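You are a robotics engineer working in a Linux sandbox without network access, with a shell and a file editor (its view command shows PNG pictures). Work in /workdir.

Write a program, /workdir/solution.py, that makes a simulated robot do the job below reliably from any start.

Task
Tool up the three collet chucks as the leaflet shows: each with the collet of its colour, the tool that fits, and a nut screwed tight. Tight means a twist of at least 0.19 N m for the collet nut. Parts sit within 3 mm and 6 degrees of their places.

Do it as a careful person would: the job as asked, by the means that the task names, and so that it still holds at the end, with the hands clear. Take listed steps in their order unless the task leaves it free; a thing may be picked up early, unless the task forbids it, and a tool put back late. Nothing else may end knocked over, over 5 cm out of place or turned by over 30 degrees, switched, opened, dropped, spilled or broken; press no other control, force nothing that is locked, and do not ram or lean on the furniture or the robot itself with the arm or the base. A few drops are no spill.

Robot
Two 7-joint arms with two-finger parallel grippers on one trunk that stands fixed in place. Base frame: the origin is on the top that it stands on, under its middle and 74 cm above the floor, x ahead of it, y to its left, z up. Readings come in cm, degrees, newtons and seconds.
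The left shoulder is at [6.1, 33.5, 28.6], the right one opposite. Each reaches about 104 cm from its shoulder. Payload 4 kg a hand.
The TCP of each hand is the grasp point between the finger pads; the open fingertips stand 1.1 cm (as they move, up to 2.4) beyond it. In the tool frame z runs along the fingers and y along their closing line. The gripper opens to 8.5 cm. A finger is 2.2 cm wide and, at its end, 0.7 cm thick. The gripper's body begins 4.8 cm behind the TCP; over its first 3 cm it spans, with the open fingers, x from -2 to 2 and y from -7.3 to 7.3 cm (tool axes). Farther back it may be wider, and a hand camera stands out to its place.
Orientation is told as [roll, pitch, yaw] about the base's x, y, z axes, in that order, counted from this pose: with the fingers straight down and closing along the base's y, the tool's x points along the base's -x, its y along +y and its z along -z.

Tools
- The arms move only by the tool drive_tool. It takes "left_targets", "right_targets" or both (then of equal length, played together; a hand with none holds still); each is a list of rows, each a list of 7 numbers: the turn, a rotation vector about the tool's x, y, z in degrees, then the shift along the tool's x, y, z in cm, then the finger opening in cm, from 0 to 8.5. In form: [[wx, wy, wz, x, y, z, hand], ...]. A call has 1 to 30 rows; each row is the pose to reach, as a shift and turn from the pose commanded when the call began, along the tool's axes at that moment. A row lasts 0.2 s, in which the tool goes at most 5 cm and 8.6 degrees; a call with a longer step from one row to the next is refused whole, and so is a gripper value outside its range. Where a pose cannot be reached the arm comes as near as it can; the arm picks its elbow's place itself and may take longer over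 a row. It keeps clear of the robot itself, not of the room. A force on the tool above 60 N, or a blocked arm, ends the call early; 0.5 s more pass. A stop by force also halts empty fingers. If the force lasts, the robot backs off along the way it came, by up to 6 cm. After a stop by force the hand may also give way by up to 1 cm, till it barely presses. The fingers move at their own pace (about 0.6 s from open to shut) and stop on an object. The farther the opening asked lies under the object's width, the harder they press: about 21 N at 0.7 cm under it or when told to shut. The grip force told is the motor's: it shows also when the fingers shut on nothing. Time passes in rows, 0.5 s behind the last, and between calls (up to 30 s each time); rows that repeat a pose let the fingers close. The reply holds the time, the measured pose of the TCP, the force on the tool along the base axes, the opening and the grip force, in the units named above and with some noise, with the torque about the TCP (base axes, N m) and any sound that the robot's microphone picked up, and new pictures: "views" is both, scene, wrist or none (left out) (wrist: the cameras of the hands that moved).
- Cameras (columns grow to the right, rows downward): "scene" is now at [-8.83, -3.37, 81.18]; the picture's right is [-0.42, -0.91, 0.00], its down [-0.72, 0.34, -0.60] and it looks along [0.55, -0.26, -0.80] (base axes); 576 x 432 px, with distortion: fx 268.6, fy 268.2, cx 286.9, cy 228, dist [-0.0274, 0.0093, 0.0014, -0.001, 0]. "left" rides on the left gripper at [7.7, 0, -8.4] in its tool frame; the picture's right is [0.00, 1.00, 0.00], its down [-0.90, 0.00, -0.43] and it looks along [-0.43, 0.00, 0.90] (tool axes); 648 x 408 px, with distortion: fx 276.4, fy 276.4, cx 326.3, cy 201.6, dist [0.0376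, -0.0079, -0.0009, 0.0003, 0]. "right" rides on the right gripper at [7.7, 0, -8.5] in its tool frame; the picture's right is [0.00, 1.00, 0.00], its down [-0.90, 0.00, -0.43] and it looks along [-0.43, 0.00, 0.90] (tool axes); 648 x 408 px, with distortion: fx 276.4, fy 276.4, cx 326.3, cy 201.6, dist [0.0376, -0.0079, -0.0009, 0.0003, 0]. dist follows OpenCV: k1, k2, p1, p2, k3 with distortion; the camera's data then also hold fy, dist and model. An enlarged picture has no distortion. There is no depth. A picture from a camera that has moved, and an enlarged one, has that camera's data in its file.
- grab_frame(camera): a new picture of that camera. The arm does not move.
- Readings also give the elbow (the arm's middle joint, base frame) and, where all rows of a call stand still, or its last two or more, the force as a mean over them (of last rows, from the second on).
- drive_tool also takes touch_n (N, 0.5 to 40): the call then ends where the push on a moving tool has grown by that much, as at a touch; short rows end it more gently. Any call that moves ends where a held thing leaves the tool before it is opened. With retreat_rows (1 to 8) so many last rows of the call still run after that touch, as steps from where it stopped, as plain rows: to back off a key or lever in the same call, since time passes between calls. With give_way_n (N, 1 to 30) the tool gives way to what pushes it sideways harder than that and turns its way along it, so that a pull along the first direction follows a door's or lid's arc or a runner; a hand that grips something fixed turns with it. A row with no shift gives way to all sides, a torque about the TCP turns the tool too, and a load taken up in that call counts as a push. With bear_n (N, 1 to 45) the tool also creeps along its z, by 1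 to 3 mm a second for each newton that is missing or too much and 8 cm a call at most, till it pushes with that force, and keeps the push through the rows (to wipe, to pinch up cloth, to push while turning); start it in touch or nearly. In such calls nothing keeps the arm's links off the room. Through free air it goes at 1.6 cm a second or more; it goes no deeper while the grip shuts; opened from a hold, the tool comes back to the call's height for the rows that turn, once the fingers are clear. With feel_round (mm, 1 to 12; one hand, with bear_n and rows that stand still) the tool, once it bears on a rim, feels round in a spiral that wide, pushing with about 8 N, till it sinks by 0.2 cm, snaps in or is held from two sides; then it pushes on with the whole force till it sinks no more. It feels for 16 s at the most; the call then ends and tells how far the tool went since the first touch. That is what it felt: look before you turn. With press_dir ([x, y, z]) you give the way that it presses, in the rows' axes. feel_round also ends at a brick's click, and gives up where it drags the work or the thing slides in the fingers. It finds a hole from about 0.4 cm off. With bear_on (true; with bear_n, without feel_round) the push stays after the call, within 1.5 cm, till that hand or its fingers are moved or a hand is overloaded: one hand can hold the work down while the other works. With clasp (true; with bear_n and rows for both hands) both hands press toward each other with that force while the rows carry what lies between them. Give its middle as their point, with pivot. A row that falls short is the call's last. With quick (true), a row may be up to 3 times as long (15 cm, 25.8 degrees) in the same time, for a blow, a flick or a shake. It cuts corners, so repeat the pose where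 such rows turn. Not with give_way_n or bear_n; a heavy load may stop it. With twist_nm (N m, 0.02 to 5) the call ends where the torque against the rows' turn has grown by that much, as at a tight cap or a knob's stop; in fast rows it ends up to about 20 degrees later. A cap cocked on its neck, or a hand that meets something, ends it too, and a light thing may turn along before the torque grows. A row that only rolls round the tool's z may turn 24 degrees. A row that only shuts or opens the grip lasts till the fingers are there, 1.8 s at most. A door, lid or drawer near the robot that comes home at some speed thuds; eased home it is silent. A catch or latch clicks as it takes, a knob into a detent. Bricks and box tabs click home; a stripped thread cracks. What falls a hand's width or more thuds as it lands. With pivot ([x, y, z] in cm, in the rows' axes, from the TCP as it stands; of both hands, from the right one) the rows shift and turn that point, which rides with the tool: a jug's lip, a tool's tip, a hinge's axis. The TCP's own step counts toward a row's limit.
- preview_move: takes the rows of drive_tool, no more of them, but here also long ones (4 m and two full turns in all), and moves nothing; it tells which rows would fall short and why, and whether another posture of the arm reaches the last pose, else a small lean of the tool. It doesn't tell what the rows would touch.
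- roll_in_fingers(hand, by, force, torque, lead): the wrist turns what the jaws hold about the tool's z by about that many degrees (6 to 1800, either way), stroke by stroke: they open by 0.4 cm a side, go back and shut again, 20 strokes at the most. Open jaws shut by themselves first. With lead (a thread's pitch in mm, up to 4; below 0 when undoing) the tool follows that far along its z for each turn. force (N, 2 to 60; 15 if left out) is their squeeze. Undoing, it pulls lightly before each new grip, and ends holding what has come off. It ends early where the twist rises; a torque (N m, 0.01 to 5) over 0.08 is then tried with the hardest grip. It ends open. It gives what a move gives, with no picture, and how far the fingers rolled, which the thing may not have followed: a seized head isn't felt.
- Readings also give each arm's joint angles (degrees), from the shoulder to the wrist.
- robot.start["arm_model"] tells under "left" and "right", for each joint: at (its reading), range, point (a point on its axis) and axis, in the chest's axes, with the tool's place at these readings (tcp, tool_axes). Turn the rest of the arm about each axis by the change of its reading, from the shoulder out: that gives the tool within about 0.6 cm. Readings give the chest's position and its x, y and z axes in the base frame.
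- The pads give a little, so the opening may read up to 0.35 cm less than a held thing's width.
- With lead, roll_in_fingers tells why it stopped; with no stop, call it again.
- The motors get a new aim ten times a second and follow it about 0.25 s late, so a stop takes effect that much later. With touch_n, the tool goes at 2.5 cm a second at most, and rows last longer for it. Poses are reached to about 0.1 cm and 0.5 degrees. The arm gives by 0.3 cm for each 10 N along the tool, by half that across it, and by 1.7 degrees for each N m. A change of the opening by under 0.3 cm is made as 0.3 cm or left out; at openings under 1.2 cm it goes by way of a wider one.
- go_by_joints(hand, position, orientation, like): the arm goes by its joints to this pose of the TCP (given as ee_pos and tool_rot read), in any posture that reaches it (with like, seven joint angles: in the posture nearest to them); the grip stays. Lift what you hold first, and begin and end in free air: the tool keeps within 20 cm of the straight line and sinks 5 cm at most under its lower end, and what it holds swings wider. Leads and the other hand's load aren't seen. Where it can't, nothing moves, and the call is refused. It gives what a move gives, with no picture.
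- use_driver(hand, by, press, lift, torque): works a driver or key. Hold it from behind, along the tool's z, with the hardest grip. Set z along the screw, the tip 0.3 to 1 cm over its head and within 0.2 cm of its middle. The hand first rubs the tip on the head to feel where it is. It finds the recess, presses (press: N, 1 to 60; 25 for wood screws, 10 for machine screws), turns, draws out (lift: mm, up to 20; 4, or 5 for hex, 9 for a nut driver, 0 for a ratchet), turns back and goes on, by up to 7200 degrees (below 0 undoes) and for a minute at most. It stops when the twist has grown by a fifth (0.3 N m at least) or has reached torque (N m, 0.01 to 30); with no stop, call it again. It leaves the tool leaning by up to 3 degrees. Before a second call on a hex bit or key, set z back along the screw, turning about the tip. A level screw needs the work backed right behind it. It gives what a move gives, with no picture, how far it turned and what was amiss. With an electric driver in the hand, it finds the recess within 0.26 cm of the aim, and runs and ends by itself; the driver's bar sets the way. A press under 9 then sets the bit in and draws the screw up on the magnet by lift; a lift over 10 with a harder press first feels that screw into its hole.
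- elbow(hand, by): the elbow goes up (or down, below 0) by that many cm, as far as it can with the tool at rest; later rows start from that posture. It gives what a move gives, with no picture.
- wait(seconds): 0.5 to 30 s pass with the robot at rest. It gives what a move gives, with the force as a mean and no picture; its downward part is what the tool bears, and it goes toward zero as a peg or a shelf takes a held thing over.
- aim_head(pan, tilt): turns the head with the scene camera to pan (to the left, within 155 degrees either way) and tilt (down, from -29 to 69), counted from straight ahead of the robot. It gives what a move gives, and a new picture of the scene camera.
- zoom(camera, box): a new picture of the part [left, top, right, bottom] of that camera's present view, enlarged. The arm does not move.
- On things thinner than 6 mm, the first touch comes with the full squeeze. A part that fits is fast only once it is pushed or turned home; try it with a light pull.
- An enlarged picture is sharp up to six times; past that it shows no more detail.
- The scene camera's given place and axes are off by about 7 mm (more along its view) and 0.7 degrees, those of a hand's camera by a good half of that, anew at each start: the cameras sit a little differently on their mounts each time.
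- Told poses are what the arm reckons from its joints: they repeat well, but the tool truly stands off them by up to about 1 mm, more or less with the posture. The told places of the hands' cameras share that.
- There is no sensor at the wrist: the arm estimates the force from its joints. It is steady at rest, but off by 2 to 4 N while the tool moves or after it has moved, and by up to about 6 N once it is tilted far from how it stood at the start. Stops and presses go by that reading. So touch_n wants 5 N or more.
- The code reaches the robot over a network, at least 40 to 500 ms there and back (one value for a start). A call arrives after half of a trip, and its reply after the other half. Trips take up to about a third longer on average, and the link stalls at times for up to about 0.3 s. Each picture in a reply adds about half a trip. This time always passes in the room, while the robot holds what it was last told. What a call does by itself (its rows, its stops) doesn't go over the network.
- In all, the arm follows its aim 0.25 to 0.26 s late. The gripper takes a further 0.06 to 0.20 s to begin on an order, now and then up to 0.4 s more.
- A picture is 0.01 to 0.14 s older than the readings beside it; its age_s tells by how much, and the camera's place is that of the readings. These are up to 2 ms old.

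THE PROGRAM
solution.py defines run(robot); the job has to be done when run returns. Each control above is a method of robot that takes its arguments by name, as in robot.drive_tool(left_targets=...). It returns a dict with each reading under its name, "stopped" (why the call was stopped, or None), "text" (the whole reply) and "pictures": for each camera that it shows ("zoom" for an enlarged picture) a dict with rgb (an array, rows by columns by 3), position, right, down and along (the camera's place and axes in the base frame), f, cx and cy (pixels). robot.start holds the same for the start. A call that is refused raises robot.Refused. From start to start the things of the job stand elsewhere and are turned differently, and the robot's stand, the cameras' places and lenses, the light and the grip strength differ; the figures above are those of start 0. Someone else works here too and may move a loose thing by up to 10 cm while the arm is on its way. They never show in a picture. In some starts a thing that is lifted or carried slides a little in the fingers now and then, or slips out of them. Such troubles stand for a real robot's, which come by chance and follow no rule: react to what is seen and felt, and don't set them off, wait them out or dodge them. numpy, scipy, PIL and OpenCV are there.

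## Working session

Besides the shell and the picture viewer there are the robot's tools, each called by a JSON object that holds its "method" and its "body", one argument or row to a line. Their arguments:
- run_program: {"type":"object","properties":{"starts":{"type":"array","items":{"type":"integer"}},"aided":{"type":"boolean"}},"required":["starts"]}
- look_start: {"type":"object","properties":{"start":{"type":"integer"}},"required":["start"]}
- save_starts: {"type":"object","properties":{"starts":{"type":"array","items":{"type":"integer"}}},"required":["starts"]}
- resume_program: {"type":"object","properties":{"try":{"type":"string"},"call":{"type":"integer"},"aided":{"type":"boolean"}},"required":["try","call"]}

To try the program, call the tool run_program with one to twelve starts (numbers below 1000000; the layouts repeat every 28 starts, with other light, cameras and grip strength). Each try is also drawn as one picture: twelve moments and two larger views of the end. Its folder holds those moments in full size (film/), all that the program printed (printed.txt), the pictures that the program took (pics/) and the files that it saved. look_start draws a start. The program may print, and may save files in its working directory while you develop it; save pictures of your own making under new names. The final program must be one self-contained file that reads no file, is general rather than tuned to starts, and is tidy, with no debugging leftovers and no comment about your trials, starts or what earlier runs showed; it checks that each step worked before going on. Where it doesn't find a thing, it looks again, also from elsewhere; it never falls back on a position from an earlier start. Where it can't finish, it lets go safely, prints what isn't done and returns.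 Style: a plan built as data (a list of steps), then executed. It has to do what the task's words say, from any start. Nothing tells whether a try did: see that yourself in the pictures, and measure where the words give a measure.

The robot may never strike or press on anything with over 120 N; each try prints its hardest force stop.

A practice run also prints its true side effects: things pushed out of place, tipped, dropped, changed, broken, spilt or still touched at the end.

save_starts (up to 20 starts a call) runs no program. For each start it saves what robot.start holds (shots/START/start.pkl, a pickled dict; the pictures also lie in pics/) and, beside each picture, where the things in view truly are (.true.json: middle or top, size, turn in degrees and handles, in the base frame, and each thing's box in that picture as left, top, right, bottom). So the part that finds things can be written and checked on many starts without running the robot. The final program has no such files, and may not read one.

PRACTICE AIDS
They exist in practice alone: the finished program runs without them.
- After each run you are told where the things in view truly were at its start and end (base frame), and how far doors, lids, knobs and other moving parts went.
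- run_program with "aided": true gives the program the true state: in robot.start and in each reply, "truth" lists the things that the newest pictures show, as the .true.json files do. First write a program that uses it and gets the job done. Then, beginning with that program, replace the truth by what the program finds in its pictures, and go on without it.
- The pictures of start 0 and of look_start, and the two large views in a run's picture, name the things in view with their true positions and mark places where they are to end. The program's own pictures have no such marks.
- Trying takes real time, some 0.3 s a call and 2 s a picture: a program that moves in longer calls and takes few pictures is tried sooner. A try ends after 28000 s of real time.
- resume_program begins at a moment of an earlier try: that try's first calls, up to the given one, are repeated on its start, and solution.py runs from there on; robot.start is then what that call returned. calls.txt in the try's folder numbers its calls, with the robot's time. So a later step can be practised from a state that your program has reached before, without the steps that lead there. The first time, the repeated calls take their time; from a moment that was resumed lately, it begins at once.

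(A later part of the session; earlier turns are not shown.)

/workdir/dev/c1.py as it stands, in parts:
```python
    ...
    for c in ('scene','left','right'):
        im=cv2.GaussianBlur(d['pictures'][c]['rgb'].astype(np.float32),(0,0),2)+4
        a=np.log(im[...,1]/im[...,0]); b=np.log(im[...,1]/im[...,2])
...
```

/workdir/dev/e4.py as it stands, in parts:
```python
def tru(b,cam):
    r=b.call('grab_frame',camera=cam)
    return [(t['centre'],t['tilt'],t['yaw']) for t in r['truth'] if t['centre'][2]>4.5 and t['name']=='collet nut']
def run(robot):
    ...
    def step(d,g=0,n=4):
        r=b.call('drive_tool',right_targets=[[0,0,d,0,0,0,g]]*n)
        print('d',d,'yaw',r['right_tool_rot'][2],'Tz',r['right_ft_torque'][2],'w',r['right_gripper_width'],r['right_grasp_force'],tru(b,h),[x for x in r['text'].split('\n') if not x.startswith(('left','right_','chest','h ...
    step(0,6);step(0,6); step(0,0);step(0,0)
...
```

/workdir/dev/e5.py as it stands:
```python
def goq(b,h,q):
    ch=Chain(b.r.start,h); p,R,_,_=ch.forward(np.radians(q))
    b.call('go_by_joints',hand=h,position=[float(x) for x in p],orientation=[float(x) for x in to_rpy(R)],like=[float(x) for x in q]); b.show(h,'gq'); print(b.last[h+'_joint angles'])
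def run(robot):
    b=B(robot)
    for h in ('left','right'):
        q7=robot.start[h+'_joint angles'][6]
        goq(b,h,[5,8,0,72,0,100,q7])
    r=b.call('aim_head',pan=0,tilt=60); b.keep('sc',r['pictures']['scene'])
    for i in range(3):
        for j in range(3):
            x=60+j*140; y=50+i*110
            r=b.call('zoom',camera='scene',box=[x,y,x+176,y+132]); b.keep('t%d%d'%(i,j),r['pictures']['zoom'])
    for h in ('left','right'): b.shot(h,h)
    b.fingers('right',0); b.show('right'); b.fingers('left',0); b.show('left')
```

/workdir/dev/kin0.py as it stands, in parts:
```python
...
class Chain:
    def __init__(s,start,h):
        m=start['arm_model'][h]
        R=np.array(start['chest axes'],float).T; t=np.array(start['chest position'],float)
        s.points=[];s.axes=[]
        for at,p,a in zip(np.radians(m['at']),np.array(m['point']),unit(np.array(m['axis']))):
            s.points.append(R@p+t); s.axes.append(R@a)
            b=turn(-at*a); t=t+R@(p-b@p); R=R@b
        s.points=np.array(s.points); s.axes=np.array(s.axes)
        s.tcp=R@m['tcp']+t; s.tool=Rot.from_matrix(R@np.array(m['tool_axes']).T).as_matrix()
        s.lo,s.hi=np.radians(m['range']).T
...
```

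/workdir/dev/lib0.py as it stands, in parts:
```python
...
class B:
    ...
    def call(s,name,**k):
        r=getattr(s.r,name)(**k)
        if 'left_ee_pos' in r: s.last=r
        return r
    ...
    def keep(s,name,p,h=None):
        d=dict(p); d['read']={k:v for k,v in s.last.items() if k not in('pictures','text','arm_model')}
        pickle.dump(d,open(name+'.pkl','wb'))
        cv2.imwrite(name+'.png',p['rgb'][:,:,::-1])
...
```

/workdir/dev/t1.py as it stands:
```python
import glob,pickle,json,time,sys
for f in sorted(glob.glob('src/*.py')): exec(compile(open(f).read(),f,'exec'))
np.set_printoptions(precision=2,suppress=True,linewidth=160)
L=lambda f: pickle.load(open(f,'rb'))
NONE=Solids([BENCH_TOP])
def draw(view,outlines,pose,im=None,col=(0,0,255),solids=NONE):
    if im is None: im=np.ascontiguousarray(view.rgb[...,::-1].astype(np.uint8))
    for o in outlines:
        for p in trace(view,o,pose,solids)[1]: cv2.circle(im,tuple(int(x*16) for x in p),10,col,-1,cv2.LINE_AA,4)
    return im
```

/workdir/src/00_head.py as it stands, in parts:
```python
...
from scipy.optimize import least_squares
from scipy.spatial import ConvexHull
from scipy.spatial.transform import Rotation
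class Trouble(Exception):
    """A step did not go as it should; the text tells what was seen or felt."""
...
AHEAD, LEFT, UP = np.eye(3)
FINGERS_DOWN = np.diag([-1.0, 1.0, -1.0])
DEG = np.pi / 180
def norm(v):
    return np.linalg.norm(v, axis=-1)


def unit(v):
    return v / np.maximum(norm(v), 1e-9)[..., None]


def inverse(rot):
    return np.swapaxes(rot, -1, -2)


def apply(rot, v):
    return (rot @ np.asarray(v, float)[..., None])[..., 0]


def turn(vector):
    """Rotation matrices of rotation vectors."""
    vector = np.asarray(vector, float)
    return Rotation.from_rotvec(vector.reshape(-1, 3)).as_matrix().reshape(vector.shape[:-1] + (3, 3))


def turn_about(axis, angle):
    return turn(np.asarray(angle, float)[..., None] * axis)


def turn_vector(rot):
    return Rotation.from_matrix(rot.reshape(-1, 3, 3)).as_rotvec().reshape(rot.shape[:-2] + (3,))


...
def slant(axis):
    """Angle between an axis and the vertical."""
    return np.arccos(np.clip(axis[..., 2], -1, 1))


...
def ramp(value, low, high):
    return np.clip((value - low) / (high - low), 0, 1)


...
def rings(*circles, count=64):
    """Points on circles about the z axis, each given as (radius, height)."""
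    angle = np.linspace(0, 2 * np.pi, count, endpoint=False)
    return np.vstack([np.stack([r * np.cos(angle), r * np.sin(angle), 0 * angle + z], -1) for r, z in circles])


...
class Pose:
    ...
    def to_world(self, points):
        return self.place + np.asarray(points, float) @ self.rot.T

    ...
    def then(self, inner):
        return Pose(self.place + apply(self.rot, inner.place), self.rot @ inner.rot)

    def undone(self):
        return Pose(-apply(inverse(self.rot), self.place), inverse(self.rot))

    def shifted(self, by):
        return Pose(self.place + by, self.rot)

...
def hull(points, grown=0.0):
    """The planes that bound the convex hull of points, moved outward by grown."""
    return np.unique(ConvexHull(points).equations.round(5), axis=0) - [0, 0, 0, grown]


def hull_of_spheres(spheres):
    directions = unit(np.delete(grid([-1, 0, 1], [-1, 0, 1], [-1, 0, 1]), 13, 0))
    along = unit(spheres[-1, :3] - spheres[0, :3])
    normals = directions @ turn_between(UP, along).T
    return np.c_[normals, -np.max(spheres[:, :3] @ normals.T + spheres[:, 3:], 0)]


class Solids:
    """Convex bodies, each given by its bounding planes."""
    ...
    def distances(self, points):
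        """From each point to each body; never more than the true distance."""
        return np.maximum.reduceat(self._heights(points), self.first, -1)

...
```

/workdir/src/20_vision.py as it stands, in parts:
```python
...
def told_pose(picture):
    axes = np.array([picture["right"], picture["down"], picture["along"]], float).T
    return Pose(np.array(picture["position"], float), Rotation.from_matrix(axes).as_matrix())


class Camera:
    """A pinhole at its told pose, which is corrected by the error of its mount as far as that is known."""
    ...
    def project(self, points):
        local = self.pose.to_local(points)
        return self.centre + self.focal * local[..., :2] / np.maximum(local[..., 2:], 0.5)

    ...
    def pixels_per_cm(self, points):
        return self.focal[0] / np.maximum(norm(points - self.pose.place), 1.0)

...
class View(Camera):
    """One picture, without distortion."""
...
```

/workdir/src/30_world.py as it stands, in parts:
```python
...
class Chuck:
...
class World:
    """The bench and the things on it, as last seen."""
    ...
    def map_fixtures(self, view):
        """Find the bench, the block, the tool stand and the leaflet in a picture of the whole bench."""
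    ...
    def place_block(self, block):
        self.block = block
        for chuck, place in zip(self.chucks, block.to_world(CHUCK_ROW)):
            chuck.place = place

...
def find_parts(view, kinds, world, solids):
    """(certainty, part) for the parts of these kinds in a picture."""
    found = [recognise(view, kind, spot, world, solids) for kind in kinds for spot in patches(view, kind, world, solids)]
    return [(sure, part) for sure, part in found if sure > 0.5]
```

View /workdir/pics/a.png

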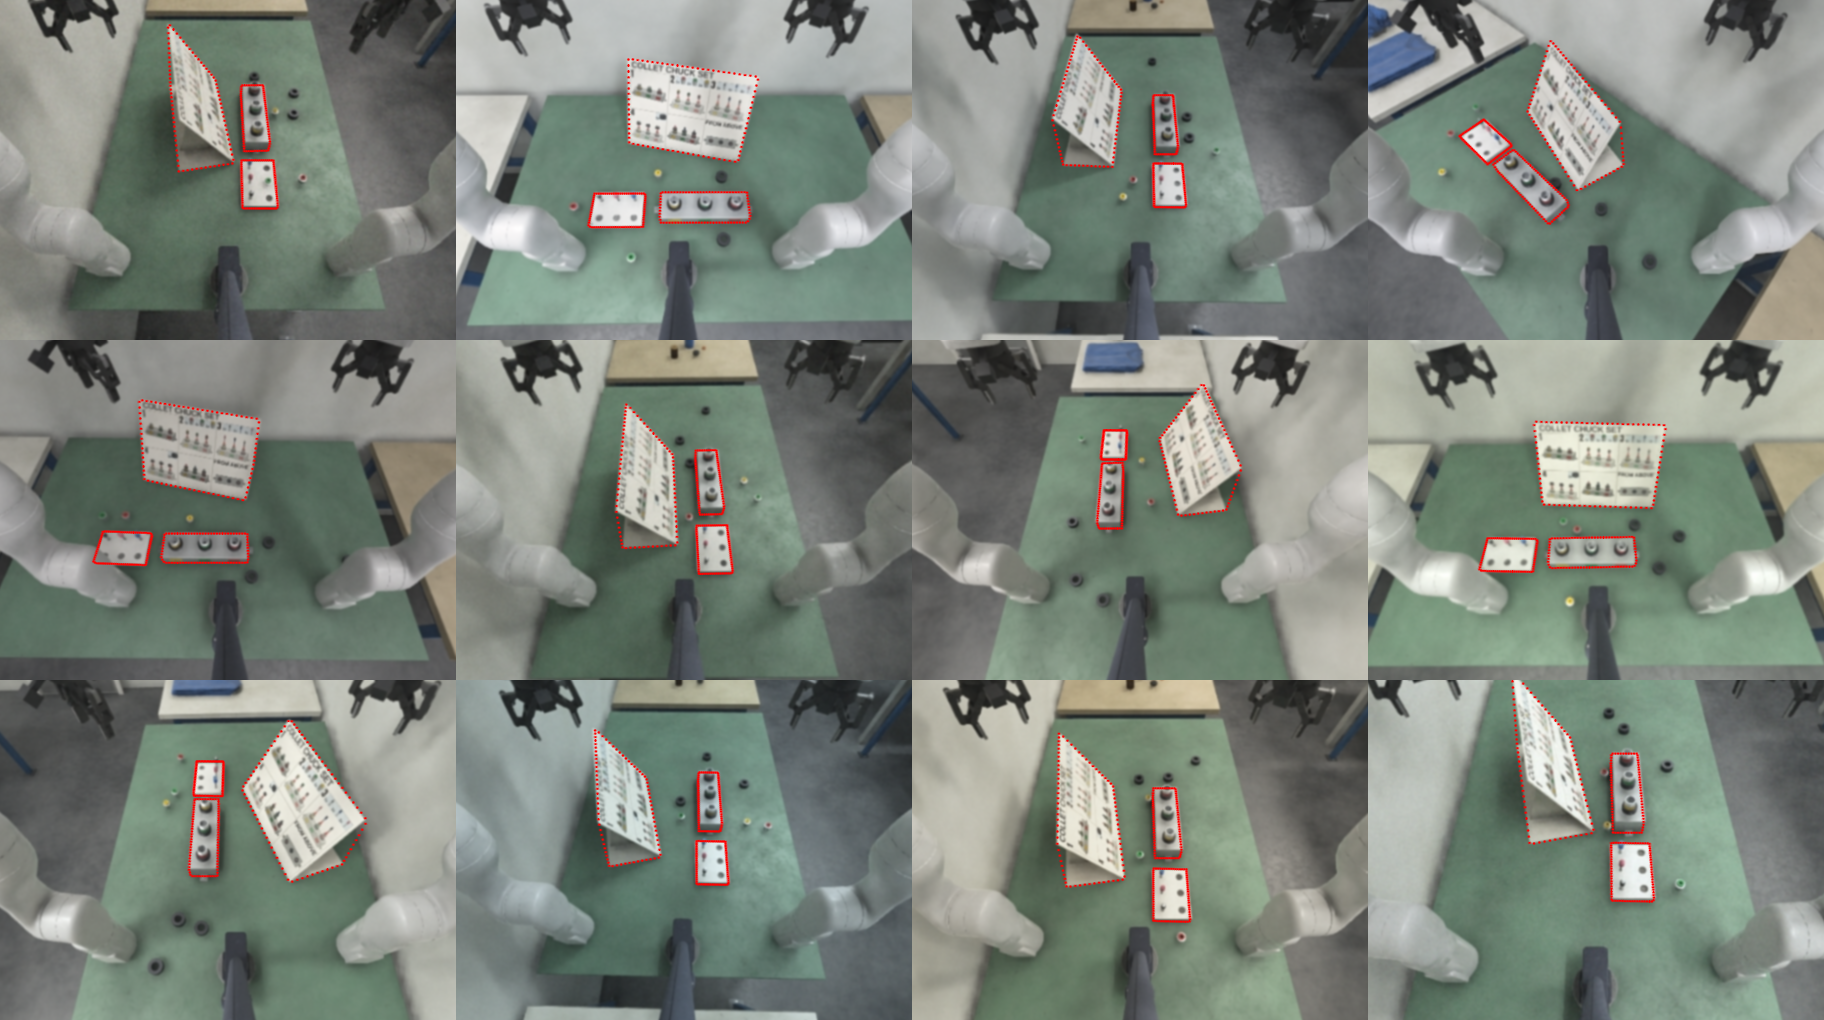

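```bash
cd /workdir; cat > src/40_arm.py <<'E'
# -------------------------------------------------------------------------------- the robot

def fingertip(opening):
    """How far the fingertips stand beyond the TCP."""
    return np.sqrt(5.7 ** 2 - (opening / 2 - 0.55) ** 2) - 3.26


def finger_spheres(opening):
    """Spheres (x, y, z, radius) in the tool frame that fill a finger: its pad and its links."""
    tip, y = fingertip(opening), opening / 2
    pad = [(x, y + 0.35, tip - 0.33, 0.35) for x in (-0.8, 0, 0.8)]
    pad += [(x, y + 0.75, tip - back, 0.78) for back in (1.3, 2.4, 3.5) for x in (-0.4, 0.4)]
    links = [(x, y + 2.2, tip - 4.7, 1.0) for x in (-0.5, 0.5)]
    links += [(0, y + 1, tip - 5.2, 1.6), (0, y / 2 + 3.2, -5.2, 2.0), (0, 1.5, -6.9, 2.3), (0, 5.2, -8.3, 2.3)]
    return [np.array(group) * [1, side, 1, 1] for side in (1, -1) for group in (pad, links)]


WRIST_SPHERES = np.array([(0, 0, -11, 4.8), (8.3, 0, -9.7, 3.1), (-3.9, 0, -10.2, 3.1), (5, 2.3, -15.2, 4),
                          (5, -2.3, -15.2, 4), (0, 0, -16, 5.5), (0, 0, -21, 6), (0, 0, -26, 7.5)])
LINK_RADIUS = 7.5
LINK_SHARES = np.array([(1 - s, s, 0) for s in (0.4, 0.6, 0.8, 1)] + [(0, 1 - s, s) for s in (0.25, 0.5, 0.75, 1)])
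MAST = [hull(rings((6.2, 0), (6.2, 2), count=12)), hull(rings((4.2, 0), (4.2, 55), count=12))]
PARK = np.array([0, 0, 0, 38, 0, 114]) * DEG


def placed(spheres, pose):
    return np.c_[pose.to_world(spheres[:, :3]), spheres[:, 3]]


def hand_spheres(opening, held=None):
    spheres = finger_spheres(opening) + [WRIST_SPHERES]
    if held:
        ring = rings(*((r - 0.3, np.clip(z, 0.3, held.kind.length - 0.3)) for r, z in held.kind.profile), count=6)
        spheres.append(np.c_[held.pose.to_world(ring), np.full(len(ring), 0.3)])
    return np.vstack(spheres)


def euler_zyz(rot, flipped):
    angles = np.stack([np.arctan2(rot[..., 1, 2], rot[..., 0, 2]) + flipped * np.pi,
                       np.arccos(np.clip(rot[..., 2, 2], -1, 1)) * (1 - 2 * flipped),
                       np.arctan2(rot[..., 2, 1], -rot[..., 2, 0]) + flipped * np.pi], -1)
    return (angles + np.pi) % (2 * np.pi) - np.pi


class Chain:
    """An arm's kinematics, for many postures at once."""

    def __init__(self, start, side):
        model = start["arm_model"][side]
        link = Pose(np.array(start["chest position"], float), np.array(start["chest axes"], float).T)
        points, axes = [], []
        for angle, point, axis in zip(np.radians(model["at"]), np.array(model["point"]), unit(np.array(model["axis"]))):
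            points.append(link.to_world(point))
            axes.append(link.rot @ axis)
            back = turn_about(axis, -angle)
            link = link.then(Pose(point - back @ point, back))
        self.points, self.axes = np.array(points), np.array(axes)
        self.tool = link.then(Pose(np.array(model["tcp"]), Rotation.from_matrix(np.transpose(model["tool_axes"])).as_matrix()))
        self.shoulder = self.points[1]
        self.low, self.high = np.radians(model["range"]).T

    def forward(self, postures):
        """The tool's poses and the joints' points and axes."""
        link, points, axes = Pose(np.zeros(postures.shape[:-1] + (3,))), [], []
        for point, axis, angle in zip(self.points, self.axes, np.moveaxis(postures, -1, 0)):
            rot = turn_about(axis, angle)
            link = link.then(Pose(point - rot @ point, rot))
            points.append(link.place + link.rot @ point)
            axes.append(link.rot @ axis)
        return link.then(self.tool), np.stack(points, -2), np.stack(axes, -2)

    def follow(self, postures, goal, steps=5):
        """The nearest postures at which the tool is at the goal, and whether they are good."""
        for _ in range(steps):
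            tool, points, axes = self.forward(postures)
            error = np.concatenate([goal.place - tool.place, 30 * turn_vector(goal.rot @ inverse(tool.rot))], -1)
            rates = np.concatenate([np.cross(axes, tool.place[..., None, :] - points), 30 * axes], -1)
            step = apply(rates, np.linalg.solve(inverse(rates) @ rates + np.eye(6), error[..., None])[..., 0])
            postures = postures + step / np.maximum(1, np.abs(step).max(-1, keepdims=True) / 0.4)
        return postures, (norm(error) < 0.1) & (self.slack(postures) > 4 * DEG)

    def slack(self, postures):
        return np.minimum(postures - self.low, self.high - postures).min(-1)

    def postures_for(self, goal, swivel, shoulder_flipped, wrist_flipped):
        """Postures of a like arm without sideways offsets, with the elbow swung aside by swivel."""
        upper, fore, hand = norm(np.diff([*self.points[[1, 3, 5]], self.tool.place], axis=0))
        reach = goal.place - hand * goal.axis - self.shoulder
        span, along = norm(reach), unit(reach)
        bend = np.arccos(np.clip((span ** 2 - upper ** 2 - fore ** 2) / (2 * upper * fore), -1, 1))
        rise = np.arccos(np.clip((upper ** 2 + span ** 2 - fore ** 2) / (2 * upper * span), -1, 1))[..., None]
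        out = apply(turn(along * swivel), unit(UP - along[..., 2:] * along))
        x, z = along * np.sin(rise) - out * np.cos(rise), along * np.cos(rise) + out * np.sin(rise)
        upper_arm = np.stack([x, np.cross(z, x), z], -1)
        wrist = inverse(upper_arm @ turn_about(LEFT, bend)) @ goal.rot @ self.tool.rot.T
        angles = [euler_zyz(upper_arm, shoulder_flipped), bend[..., None], euler_zyz(wrist, wrist_flipped)]
        return np.concatenate(angles, -1) * np.sign(self.axes[:, 1] + self.axes[:, 2])

    def link_gaps(self, postures, spheres, solids):
        """The gaps between the arm's links and each solid, and last that between the hand and the arm."""
        tool, joints, _ = self.forward(postures)
        joints = joints[:, [1, 3, 5]]
        links = solids.distances(LINK_SHARES @ joints).min(1) - LINK_RADIUS
        column = self.shoulder * [[1, 1, share] for share in (0.1, 0.4, 0.7, 1)]
        inner = np.concatenate([LINK_SHARES[:3] @ joints, np.broadcast_to(column, (len(joints), 4, 3))], 1)
        centres = tool.place[:, None] + spheres[:, :3] @ inverse(tool.rot)
        own = norm(centres[:, :, None] - inner[:, None]).min(2) - spheres[:, 3] - 6.0
        return np.c_[links, own.min(1)]

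    def gaps(self, postures, spheres, solids):
        hand = hand_gaps(self.forward(postures)[0], spheres, solids)
        return np.minimum(self.link_gaps(postures, spheres, solids), np.c_[hand, np.full(len(hand), np.inf)])


def hand_gaps(tools, spheres, solids):
    """For each pose of the tool, the gap between the hand and each solid."""
    centres = tools.place[:, None] + spheres[:, :3] @ inverse(tools.rot)
    return np.min(solids.distances(centres) - spheres[:, 3:], 1)


class Rig:
    """The robot with its latest readings, its cameras and its arms."""

    def __init__(self, robot):
        self.robot, self.reading = robot, robot.start
        self.arms = [Arm(self, "right"), Arm(self, "left")]
        self.wide = dict(robot.start["pictures"])
        self.mounts = {arm.side: arm.pose.undone().then(told_pose(self.wide[arm.side])) for arm in self.arms}
        self.mount_errors = {name: np.zeros(6) for name in ("scene", "right", "left")}

    def call(self, control, **arguments):
        try:
            reply = getattr(self.robot, control)(**arguments)
        except self.robot.Refused as refusal:
            raise Trouble(f"{control} was refused: {refusal}") from refusal
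        if "left_ee_pos" in reply:
            self.reading = reply
        return reply

    def aim_head(self, pan, tilt):
        self.wide["scene"] = self.call("aim_head", pan=pan, tilt=tilt)["pictures"]["scene"]
        return View(self.wide["scene"], self.mount_errors["scene"])

    def camera(self, name, hand=None):
        """A camera as it is now, or as it would be with its hand at that pose."""
        if name == "scene":
            told = told_pose(self.wide[name])
        else:
            told = (hand or next(arm.pose for arm in self.arms if arm.side == name)).then(self.mounts[name])
        return Camera(self.wide[name], told, self.mount_errors[name])

    def look(self, name):
        return View(self.call("grab_frame", camera=name)["pictures"][name], self.mount_errors[name])

    def zoom(self, name, points, margin):
        """An enlarged picture that shows these points and margin cm around them."""
        camera = self.camera(name)
        pixels = camera.project(points)
        half = np.max((np.ptp(pixels, axis=0) / 2 + margin * camera.pixels_per_cm(points.mean(0))) / camera.size)
        half = np.clip(half, 1 / 12, 1 / 2) * camera.size
        middle = np.clip((pixels.min(0) + pixels.max(0)) / 2, half, camera.size - half)
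        return self.enlarge(name, [*(middle - half), *(middle + half)])

    def enlarge(self, name, box):
        picture = self.call("zoom", camera=name, box=[int(round(edge)) for edge in box])["pictures"]["zoom"]
        return View(picture, self.mount_errors[name])


class Arm:
    def __init__(self, rig, side):
        self.rig, self.side = rig, side
        self.chain = Chain(rig.reading, side)
        self.opening = 8.5
        self.held = None  # a Part, with its pose in the tool frame
        self.parked = False

    def read(self, name):
        return np.array(self.rig.reading[f"{self.side}_{name}"], float)

    @property
    def pose(self):
        return Pose(self.read("ee_pos"), Rotation.from_euler("xyz", self.read("tool_rot") * DEG).as_matrix() @ FINGERS_DOWN)

    @property
    def posture(self):
        return self.read("joint angles") * DEG

    @property
    def width(self):
        return float(np.clip(self.read("gripper_width"), 0, 8.5))

    @property
    def spheres(self):
        return hand_spheres(self.width, self.held)

    def finger_hulls(self):
        return [hull_of_spheres(placed(group, self.pose)) for group in finger_spheres(self.width)]

    def hulls(self, radius=LINK_RADIUS):
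        shoulder, elbow, wrist = self.chain.forward(self.posture)[1][[1, 3, 5]]
        links = [(shoulder * [1, 1, 0], shoulder), (shoulder, elbow), (elbow, wrist)]
        return ([hull_of_spheres(np.c_[np.array(ends), [radius] * 2]) for ends in links]
                + [hull_of_spheres(placed(WRIST_SPHERES, self.pose))] + self.finger_hulls())

    def drive(self, rows, **options):
        return self.rig.call("drive_tool", **{f"{self.side}_targets": np.asarray(rows, float).tolist()}, **options)

    def fingers(self, opening):
        self.opening = opening
        self.drive([[0] * 6 + [opening]])

    def rows_to(self, goal, step):
        change = self.pose.undone().then(goal)
        whole = np.concatenate([turn_vector(change.rot) / DEG, change.place])
        count = int(np.clip(1.5 * max(norm(whole[:3]) / 4, norm(whole[3:]) / step), 2, 28))
        share = np.append(np.arange(1, count + 1) / count, [1, 1])
        return np.c_[np.outer(share ** 2 * (3 - 2 * share), whole), np.full(count + 2, self.opening)]

    def glide(self, goal, touch=None, step=1.2):
        """Go straight to a near pose, by at most step cm a row; tells whether nothing stopped the hand."""
        self.parked = False
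        return not self.drive(self.rows_to(goal, step), **({"touch_n": touch} if touch else {}))["stopped"]

    def rise(self, height):
        return self.glide(self.pose.shifted(height * UP))

    def swing(self, posture):
        """Go by the joints to a posture, in stretches that keep near a straight line."""
        self.parked = False
        start = self.posture
        places = self.chain.forward(np.linspace(start, posture, 11))[0].place
        if (norm(places - np.linspace(places[0], places[-1], 11)).max() > 12
                or places[:, 2].min() < places[[0, -1], 2].min() - 2.5):
            self.swing((start + posture) / 2)
            return self.swing(posture)
        goal = self.chain.forward(posture)[0]
        reply = self.rig.call("go_by_joints", hand=self.side, position=goal.place.tolist(), like=(posture / DEG).tolist(),
                              orientation=Rotation.from_matrix(goal.rot @ FINGERS_DOWN).as_euler("xyz", True).tolist())
        if reply["stopped"] or norm(self.pose.place - goal.place) > 2:
            raise Trouble(f"the {self.side} arm was stopped on its way: {reply['stopped']}")

    def park_posture(self, bearing):
        """The upper arm upright and the hand high, at that bearing from the shoulder."""
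        now = self.posture
        posture = np.append(PARK, now[6])
        posture[[0, 2]] = now[[0, 2]] * [1, 1] + (bearing * self.chain.axes[0, 2] - now[0] - now[2]) / 2
        return posture


# --------------------------------------------------------------------------------- planning

# A station is a pose at which the hand works, with the posture in which the arm waits above it.
Station = namedtuple("Station", "cost arm goal posture")

TOUCH_GAP = 0.12
TRAVEL_GAP = 3.0


def nearness(gaps):
    """A cost for coming near solids, which is endless where the gap is too small."""
    return np.where(gaps < TOUCH_GAP, np.inf, np.maximum(1 / (np.maximum(gaps, 0) + 0.6) - 0.15, 0)).sum(-1)


def stations(arm, goals, costs, rise, spheres, solids, ends_in=None):
    """The best ways to come straight down by rise onto one of the goals, cheapest first.

    ends_in gives other spheres and solids that count on the way down, where the hand enters something.
    """
    chain = arm.chain
    hovers = goals.shifted(rise * UP)
    options = list(product(np.array([0, -20, 20, -40, 40, -65, 65]) * DEG, (0, 1), (0, 1)))
    postures = np.array([chain.postures_for(hovers, *option) for option in options])
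    strain = (np.array([abs(swivel) + 0.5 * wrist_flipped for swivel, _, wrist_flipped in options])[:, None]
              + 0.25 * np.abs(postures[..., :3:2]).sum(-1) + 0.12 * np.abs(postures - arm.posture).sum(-1)
              + 2 * ramp(chain.slack(postures), 25 * DEG, 0))
    strain[chain.slack(postures) < 2 * DEG] = np.inf
    index = np.flatnonzero(np.isfinite(strain.min(0) + costs))
    if not len(index):
        return []
    way_down = [hand_gaps(goals[index].shifted(height * UP), *(ends_in or (spheres, solids)))
                for height in np.linspace(0, rise, 5)]
    total = np.full(len(goals.place), np.inf)
    total[index] = (costs[index] + nearness(np.min(way_down, 0))
                    + nearness(hand_gaps(hovers[index], spheres, solids)))
    total = total + strain
    option, index = np.unravel_index(np.argsort(total, None)[:min(150, np.isfinite(total).sum())], total.shape)
    if not len(index):
        return []
    above, good_above = chain.follow(postures[option, index], hovers[index])
    below, good_below = chain.follow(above, goals[index])
    gaps = np.minimum(chain.link_gaps(above, spheres, solids), chain.link_gaps(below, spheres, solids))
    total = np.where(good_above & good_below, total[option, index] + 3 * nearness(gaps), np.inf)
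    return [Station(total[i], arm, goals[index[i]], above[i]) for i in np.argsort(total)[:6] if np.isfinite(total[i])]


def route(arm, goal, solids):
    """Postures between which straight lines in joint space lead clear of everything to the goal."""
    chain, start, spheres = arm.chain, arm.posture, arm.spheres
    least = np.minimum(chain.gaps(np.array([start, goal]), spheres, solids).min(0) - 0.3, TRAVEL_GAP)
    least = np.where(least > 0, np.maximum(0.8 * least, least - 0.5), least)

    def clear(a, b):
        count = int(np.abs(b - a) @ [80, 90, 60, 60, 35, 35, 12] / 3) + 3
        way = np.linspace(a, b, count)
        return all(np.all(chain.gaps(part, spheres, solids) >= least) for part in (way[count // 12::count // 6 + 1], way))

    def lifted(posture):
        tool = chain.forward(posture)[0]
        inward = unit((chain.shoulder - tool.place) * [1, 1, 0])
        shifts = np.array([up * UP + back * inward for up, back in ((5, 0), (11, 0), (8, 8), (20, 4), (30, 12))])
        postures, good = chain.follow(np.tile(posture, (len(shifts), 1)), Pose(tool.place + shifts, tool.rot), 8)
        return list(postures[good])

    random = np.random.default_rng(0)
    nodes = [start, goal] + lifted(start) + lifted(goal)
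    nodes += [np.append(PARK, end[6]) + end * [1, 0, 1, 0, 0, 0, 0] for end in (start, goal, (start + goal) / 2)]
    for _ in range(4):
        postures = np.array(nodes)
        postures = postures[np.all(chain.gaps(postures, spheres, solids) >= least, 1) & (chain.slack(postures) > 0)]
        lengths = np.abs(postures[:, None] - postures) @ [1, 1, 1, 1, 0.5, 0.5, 0.3] + 0.3
        checked = set()
        for _ in range(120):
            before = dijkstra(lengths, indices=0, return_predecessors=True)[1]
            if before[1] < 0:
                break
            path = [1]
            while path[0]:
                path.insert(0, before[path[0]])
            blocked = next((edge for edge in zip(path, path[1:])
                            if edge not in checked and not clear(*postures[list(edge)])), None)
            if blocked is None:
                return postures[path[1:]]
            checked.update(zip(path[:path.index(blocked[0])], path[1:]))
            lengths[blocked] = lengths[blocked[::-1]] = np.inf
        nodes += list(postures[random.integers(len(postures), size=25)] + random.normal(0, 0.35, (25, 7)))
    raise Trouble(f"no clear way for the {arm.side} arm")


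E
sed -i 's/^from scipy.spatial import ConvexHull/from scipy.sparse.csgraph import dijkstra\nfrom scipy.spatial import ConvexHull/' src/00_head.py
cat > dev/t5.py <<'E'
exec(open('dev/t1.py').read())
class Fake:
    def __init__(s,st): s.start=st
KINDS=[*COLLETS.values(),*TOOLS.values(),NUT]
for d in sorted(glob.glob('runs/011_*')):
    s=int(d.split('start')[1]); sc=L(d+'/sc.pkl'); err=np.zeros(6); v=View(sc,err); t0=time.time()
    T=json.load(open(f'shots/{s}/pics/000_scene.true.json'))['things']
    for c in ('left','right'): T+=json.load(open(f'shots/{s}/pics/000_{c}.true.json'))['things']
    T=list({tuple(t['centre']):t for t in T if t['name']!='leaflet'}.values())
    rig=Rig(Fake(L(f'shots/{s}/start.pkl'))); rig.reading=sc['read']
    w=World(); b=w.map_fixtures(v); w.chucks=[Chuck('',0) for i in range(3)]; w.place_block(b)
    S=Solids(w.hulls()+MAST+sum((a.hulls(5) for a in rig.arms),[]))
    F=[]
    for f in sorted(glob.glob(d+'/t??.pkl')): F+=find_parts(View(L(f),err),KINDS,w,S)
    out=[];used=[]
    for t in T:
        m=[(su,p) for su,p in F if p.kind.name in t['name'] and norm(p.middle-t['centre'])<3.5]; used+=m
        out.append('%s:%s'%(t['name'][:3],'%.2f%s'%max((su,'L' if slant(p.pose.axis)>.5 else '') for su,p in m) if m else 'MISS%s'%t['centre'][:2]))
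    print(s,'%.1fs'%(time.time()-t0),*out,'\n    FALSE',[(p.kind.name,round(float(su),2),p.middle.round(1).tolist(),round(slant(p.pose.axis)/DEG)) for su,p in F if not any(p is q for _,q in used)])
E
python3 dev/t5.py
```

```text
1 18.2s yel:1.00 gri:1.00 gre:0.96 deb:0.53 red:MISS[31.3, -24.5] edg:MISS[24.5, -7.0] col:0.99 col:0.94 col:1.00 
    FALSE [('edge finder', 0.6, [59.7, -27.7, 0.7], 87), ('edge finder', 0.7, [61.3, -27.8, 0.7], 87), ('edge finder', 0.55, [71.3, -29.4, 0.7], 87), ('edge finder', 0.7, [74.5, -26.8, 0.7], 87), ('edge finder', 0.51, [72.5, -9.9, 5.7], 87), ('edge finder', 0.57, [79.4, -13.9, 0.7], 87), ('edge finder', 0.57, [78.7, -10.6, 0.7], 87), ('nut', 0.74, [56.9, -9.0, 7.0], 90), ('nut', 0.59, [66.3, -10.0, 7.0], 90), ('edge finder', 0.56, [60.1, -24.3, 0.7], 87), ('edge finder', 0.71, [62.7, -24.8, 0.7], 87), ('edge finder', 0.52, [59.1, -23.6, 0.7], 87), ('grinding point', 0.5, [31.9, -27.2, 0.7], 86), ('edge finder', 0.87, [30.7, -7.8, 2.5], 87), ('edge finder', 0.53, [43.9, -11.7, 0.7], 87), ('edge finder', 0.53, [43.8, -10.8, 0.7], 87), ('edge finder', 0.6, [60.5, -23.3, 0.7], 87), ('edge finder', 0.62, [61.2, -27.8, 0.7], 87), ('nut', 0.54, [47.1, -8.9, 7.0], 90), ('nut', 0.69, [56.4, -9.0, 7.0], 90)]
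11 8.6s yel:1.00 gri:1.00 gre:1.00 deb:0.60 red:1.00 edg:1.00 col:1.00 col:1.00 
    FALSE [('nut', 0.57, [59.0, 61.1, 2.0], 90), ('nut', 0.55, [58.4, -71.8, 2.1], 90), ('nut', 0.6, [32.9, 59.8, 2.0], 90), ('nut', 0.55, [19.5, -16.6, 7.0], 90)]
12 9.9s yel:MISS[24.4, 6.1] gri:1.00 gre:1.00L deb:0.73 red:0.88 edg:MISS[24.5, -7.0] col:1.00 col:1.00 col:1.00 
    FALSE [('edge finder', 0.72, [57.7, -12.6, 5.7], 87), ('edge finder', 0.67, [63.6, -11.3, 5.7], 87), ('edge finder', 0.64, [125.7, 35.6, 0.7], 87), ('grinding point', 0.55, [33.6, 3.5, 0.7], 86), ('edge finder', 0.63, [43.6, -12.1, 0.7], 87), ('edge finder', 0.78, [30.3, -7.8, 3.9], 0), ('nut', 0.64, [46.6, -9.1, 7.0], 90), ('edge finder', 0.59, [53.7, -22.3, 0.7], 87)]
13 7.2s yel:0.86 gri:1.00 gre:1.00 deb:0.77 red:0.86 edg:1.00 col:0.78 col:MISS[21.4, -1.4] col:1.00 
    FALSE [('deburring brush', 0.51, [62.1, 78.7, 0.7], 86), ('deburring brush', 0.51, [101.7, 39.5, 0.7], 86), ('deburring brush', 0.53, [62.1, 78.7, 0.7], 86), ('edge finder', 0.6, [50.6, 39.5, 3.9], 0), ('nut', 0.59, [35.1, 26.7, 7.0], 90), ('nut', 0.64, [35.4, 26.9, 7.0], 90)]
15 5.0s yel:1.00 gri:1.00 gre:1.00 deb:0.69 red:1.00 edg:1.00 col:MISS[10.8, -8.3] col:0.96 col:MISS[16.2, -41.4] 
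    FALSE [('edge finder', 0.62, [18.3, -41.0, 0.7], 87)]
2 8.0s yel:1.00 gri:MISS[20.0, -7.0] gre:0.60L deb:MISS[25.5, -7.0] red:0.65L edg:MISS[14.5, -7.0] col:1.00 col:0.89 col:1.00 
    FALSE [('edge finder', 0.66, [60.8, -4.8, 0.7], 87), ('nut', 0.92, [56.3, -8.7, 7.0], 90), ('grinding point', 0.55, [32.7, -4.0, 0.7], 86), ('nut', 0.7, [56.2, -8.7, 7.0], 90), ('nut', 0.57, [46.5, -8.6, 7.0], 90), ('nut', 0.62, [37.1, -8.7, 7.0], 90), ('nut', 0.71, [-17.4, 20.0, 2.0], 90)]
20 6.5s yel:0.91L gri:1.00 gre:1.00 deb:0.65L red:1.00 edg:1.00 col:0.96 col:1.00 col:0.75 
    FALSE [('edge finder', 0.63, [72.6, 8.9, 2.5], 87), ('edge finder', 0.53, [30.8, 22.4, 0.7], 87), ('nut', 0.6, [50.6, 10.0, 7.0], 90), ('edge finder', 0.51, [8.2, 22.9, 0.7], 87)]
23 6.6s yel:1.00 gri:1.00 gre:1.00 deb:0.55 red:MISS[28.5, 7.1] edg:0.92 col:0.90 col:1.00 col:1.00 
    FALSE [('yellow collet', 0.57, [14.5, 10.9, 6.2], 83)]
25 6.7s yel:0.88 gri:1.00 gre:0.93L deb:1.00 red:0.87L edg:0.98 col:MISS[10.6, 9.9] col:1.00 col:0.95 
    FALSE [('edge finder', 0.58, [68.8, 4.3, 3.9], 0), ('edge finder', 0.6, [70.3, 4.4, 2.5], 87)]
6 9.5s yel:1.00 gri:1.00 gre:1.00 deb:1.00 red:MISS[45.2, -32.3] edg:MISS[24.5, -7.0] col:1.00 col:1.00 col:1.00 
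    FALSE [('edge finder', 0.7, [71.5, -29.5, 0.7], 87), ('edge finder', 0.63, [69.3, -29.4, 0.7], 87), ('edge finder', 0.7, [78.2, -14.1, 0.7], 87), ('edge finder', 0.73, [78.2, -14.1, 0.7], 87), ('edge finder', 0.59, [78.8, -10.8, 0.7], 87), ('edge finder', 0.68, [78.6, -14.2, 0.7], 87), ('nut', 0.68, [67.4, -9.6, 7.0], 90), ('nut', 0.83, [57.4, -9.3, 7.0], 90), ('grinding point', 0.66, [47.5, -32.7, 0.7], 86), ('edge finder', 0.7, [71.3, -29.5, 0.7], 87), ('edge finder', 0.67, [70.7, -25.4, 0.7], 87), ('edge finder', 0.51, [43.2, -10.2, 0.7], 87), ('edge finder', 0.87, [30.9, -7.5, 2.5], 87), ('nut', 0.51, [57.3, -9.3, 7.0], 90), ('nut', 0.57, [47.4, -9.0, 7.0], 90), ('grinding point', 0.53, [46.2, -35.7, 0.7], 86)]
7 6.7s yel:1.00 gri:MISS[20.0, -7.0] gre:1.00 deb:MISS[25.5, -7.0] red:0.60 edg:MISS[14.5, -7.0] col:1.00 col:1.00 col:1.00 
    FALSE [('edge finder', 0.63, [70.4, -14.3, 0.7], 87), ('edge finder', 0.67, [55.6, -5.9, 5.7], 87), ('nut', 0.96, [55.3, -8.6, 7.0], 90), ('edge finder', 0.53, [69.5, -10.3, 0.7], 87), ('edge finder', 0.52, [18.4, -12.9, 3.9], 0), ('edge finder', 0.64, [70.4, -14.3, 0.7], 87), ('edge finder', 0.64, [69.2, 2.2, 0.7], 87), ('nut', 0.57, [45.8, -8.5, 7.0], 90)]
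9 9.0s yel:1.00 gri:1.00 gre:0.75 deb:0.76 red:0.84L edg:MISS[24.5, -7.0] col:1.00 col:1.00 col:1.00 
    FALSE [('grinding point', 0.66, [68.1, -4.2, 0.7], 86), ('edge finder', 0.57, [69.1, -22.0, 0.7], 87), ('edge finder', 0.64, [70.9, -26.2, 0.7], 87), ('edge finder', 0.57, [69.1, -22.1, 0.7], 87), ('edge finder', 0.63, [70.3, -26.3, 0.7], 87), ('edge finder', 0.65, [29.7, -7.0, 3.9], 0)]
```

```bash
cd /workdir; cat > dev/t6.py <<'E'
exec(open('dev/t1.py').read())
rows=[]
for d in sorted(glob.glob('runs/011_*')):
    s=int(d.split('start')[1]); err=np.zeros(6)
    T=json.load(open(f'shots/{s}/pics/000_scene.true.json'))['things']
    for c in ('left','right'): T+=json.load(open(f'shots/{s}/pics/000_{c}.true.json'))['things']
    T=sorted({tuple(t['centre']):t for t in T if t['name']!='leaflet'}.values(),key=lambda t:t['name'][::-1])
    P=[L(f) for f in sorted(glob.glob(d+'/t??.pkl'))]; V=[View(p,err) for p in P]; row=[]
    for t in T:
        c=np.array(t['centre']); i=np.argmin([norm(v.project(c)-v.size/2) for v in V]); m=V[i].project(c).astype(int)
        im=cv2.copyMakeBorder(P[i]['rgb'],200,200,200,200,0)[m[1]+150:m[1]+250,m[0]+150:m[0]+250,::-1]
        row.append(cv2.resize(im,None,fx=1.5,fy=1.5) if im.shape[:2]==(100,100) else np.zeros((150,150,3),np.uint8))
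    row+=[row[0]*0]*(9-len(row)); r=np.hstack(row); cv2.putText(r,str(s),(2,14),0,.5,(0,0,255)); rows.append(r)
cv2.imwrite('pics/a.png',np.vstack(rows[:9]))
E
python3 dev/t6.py
```

```text
(no output)
```

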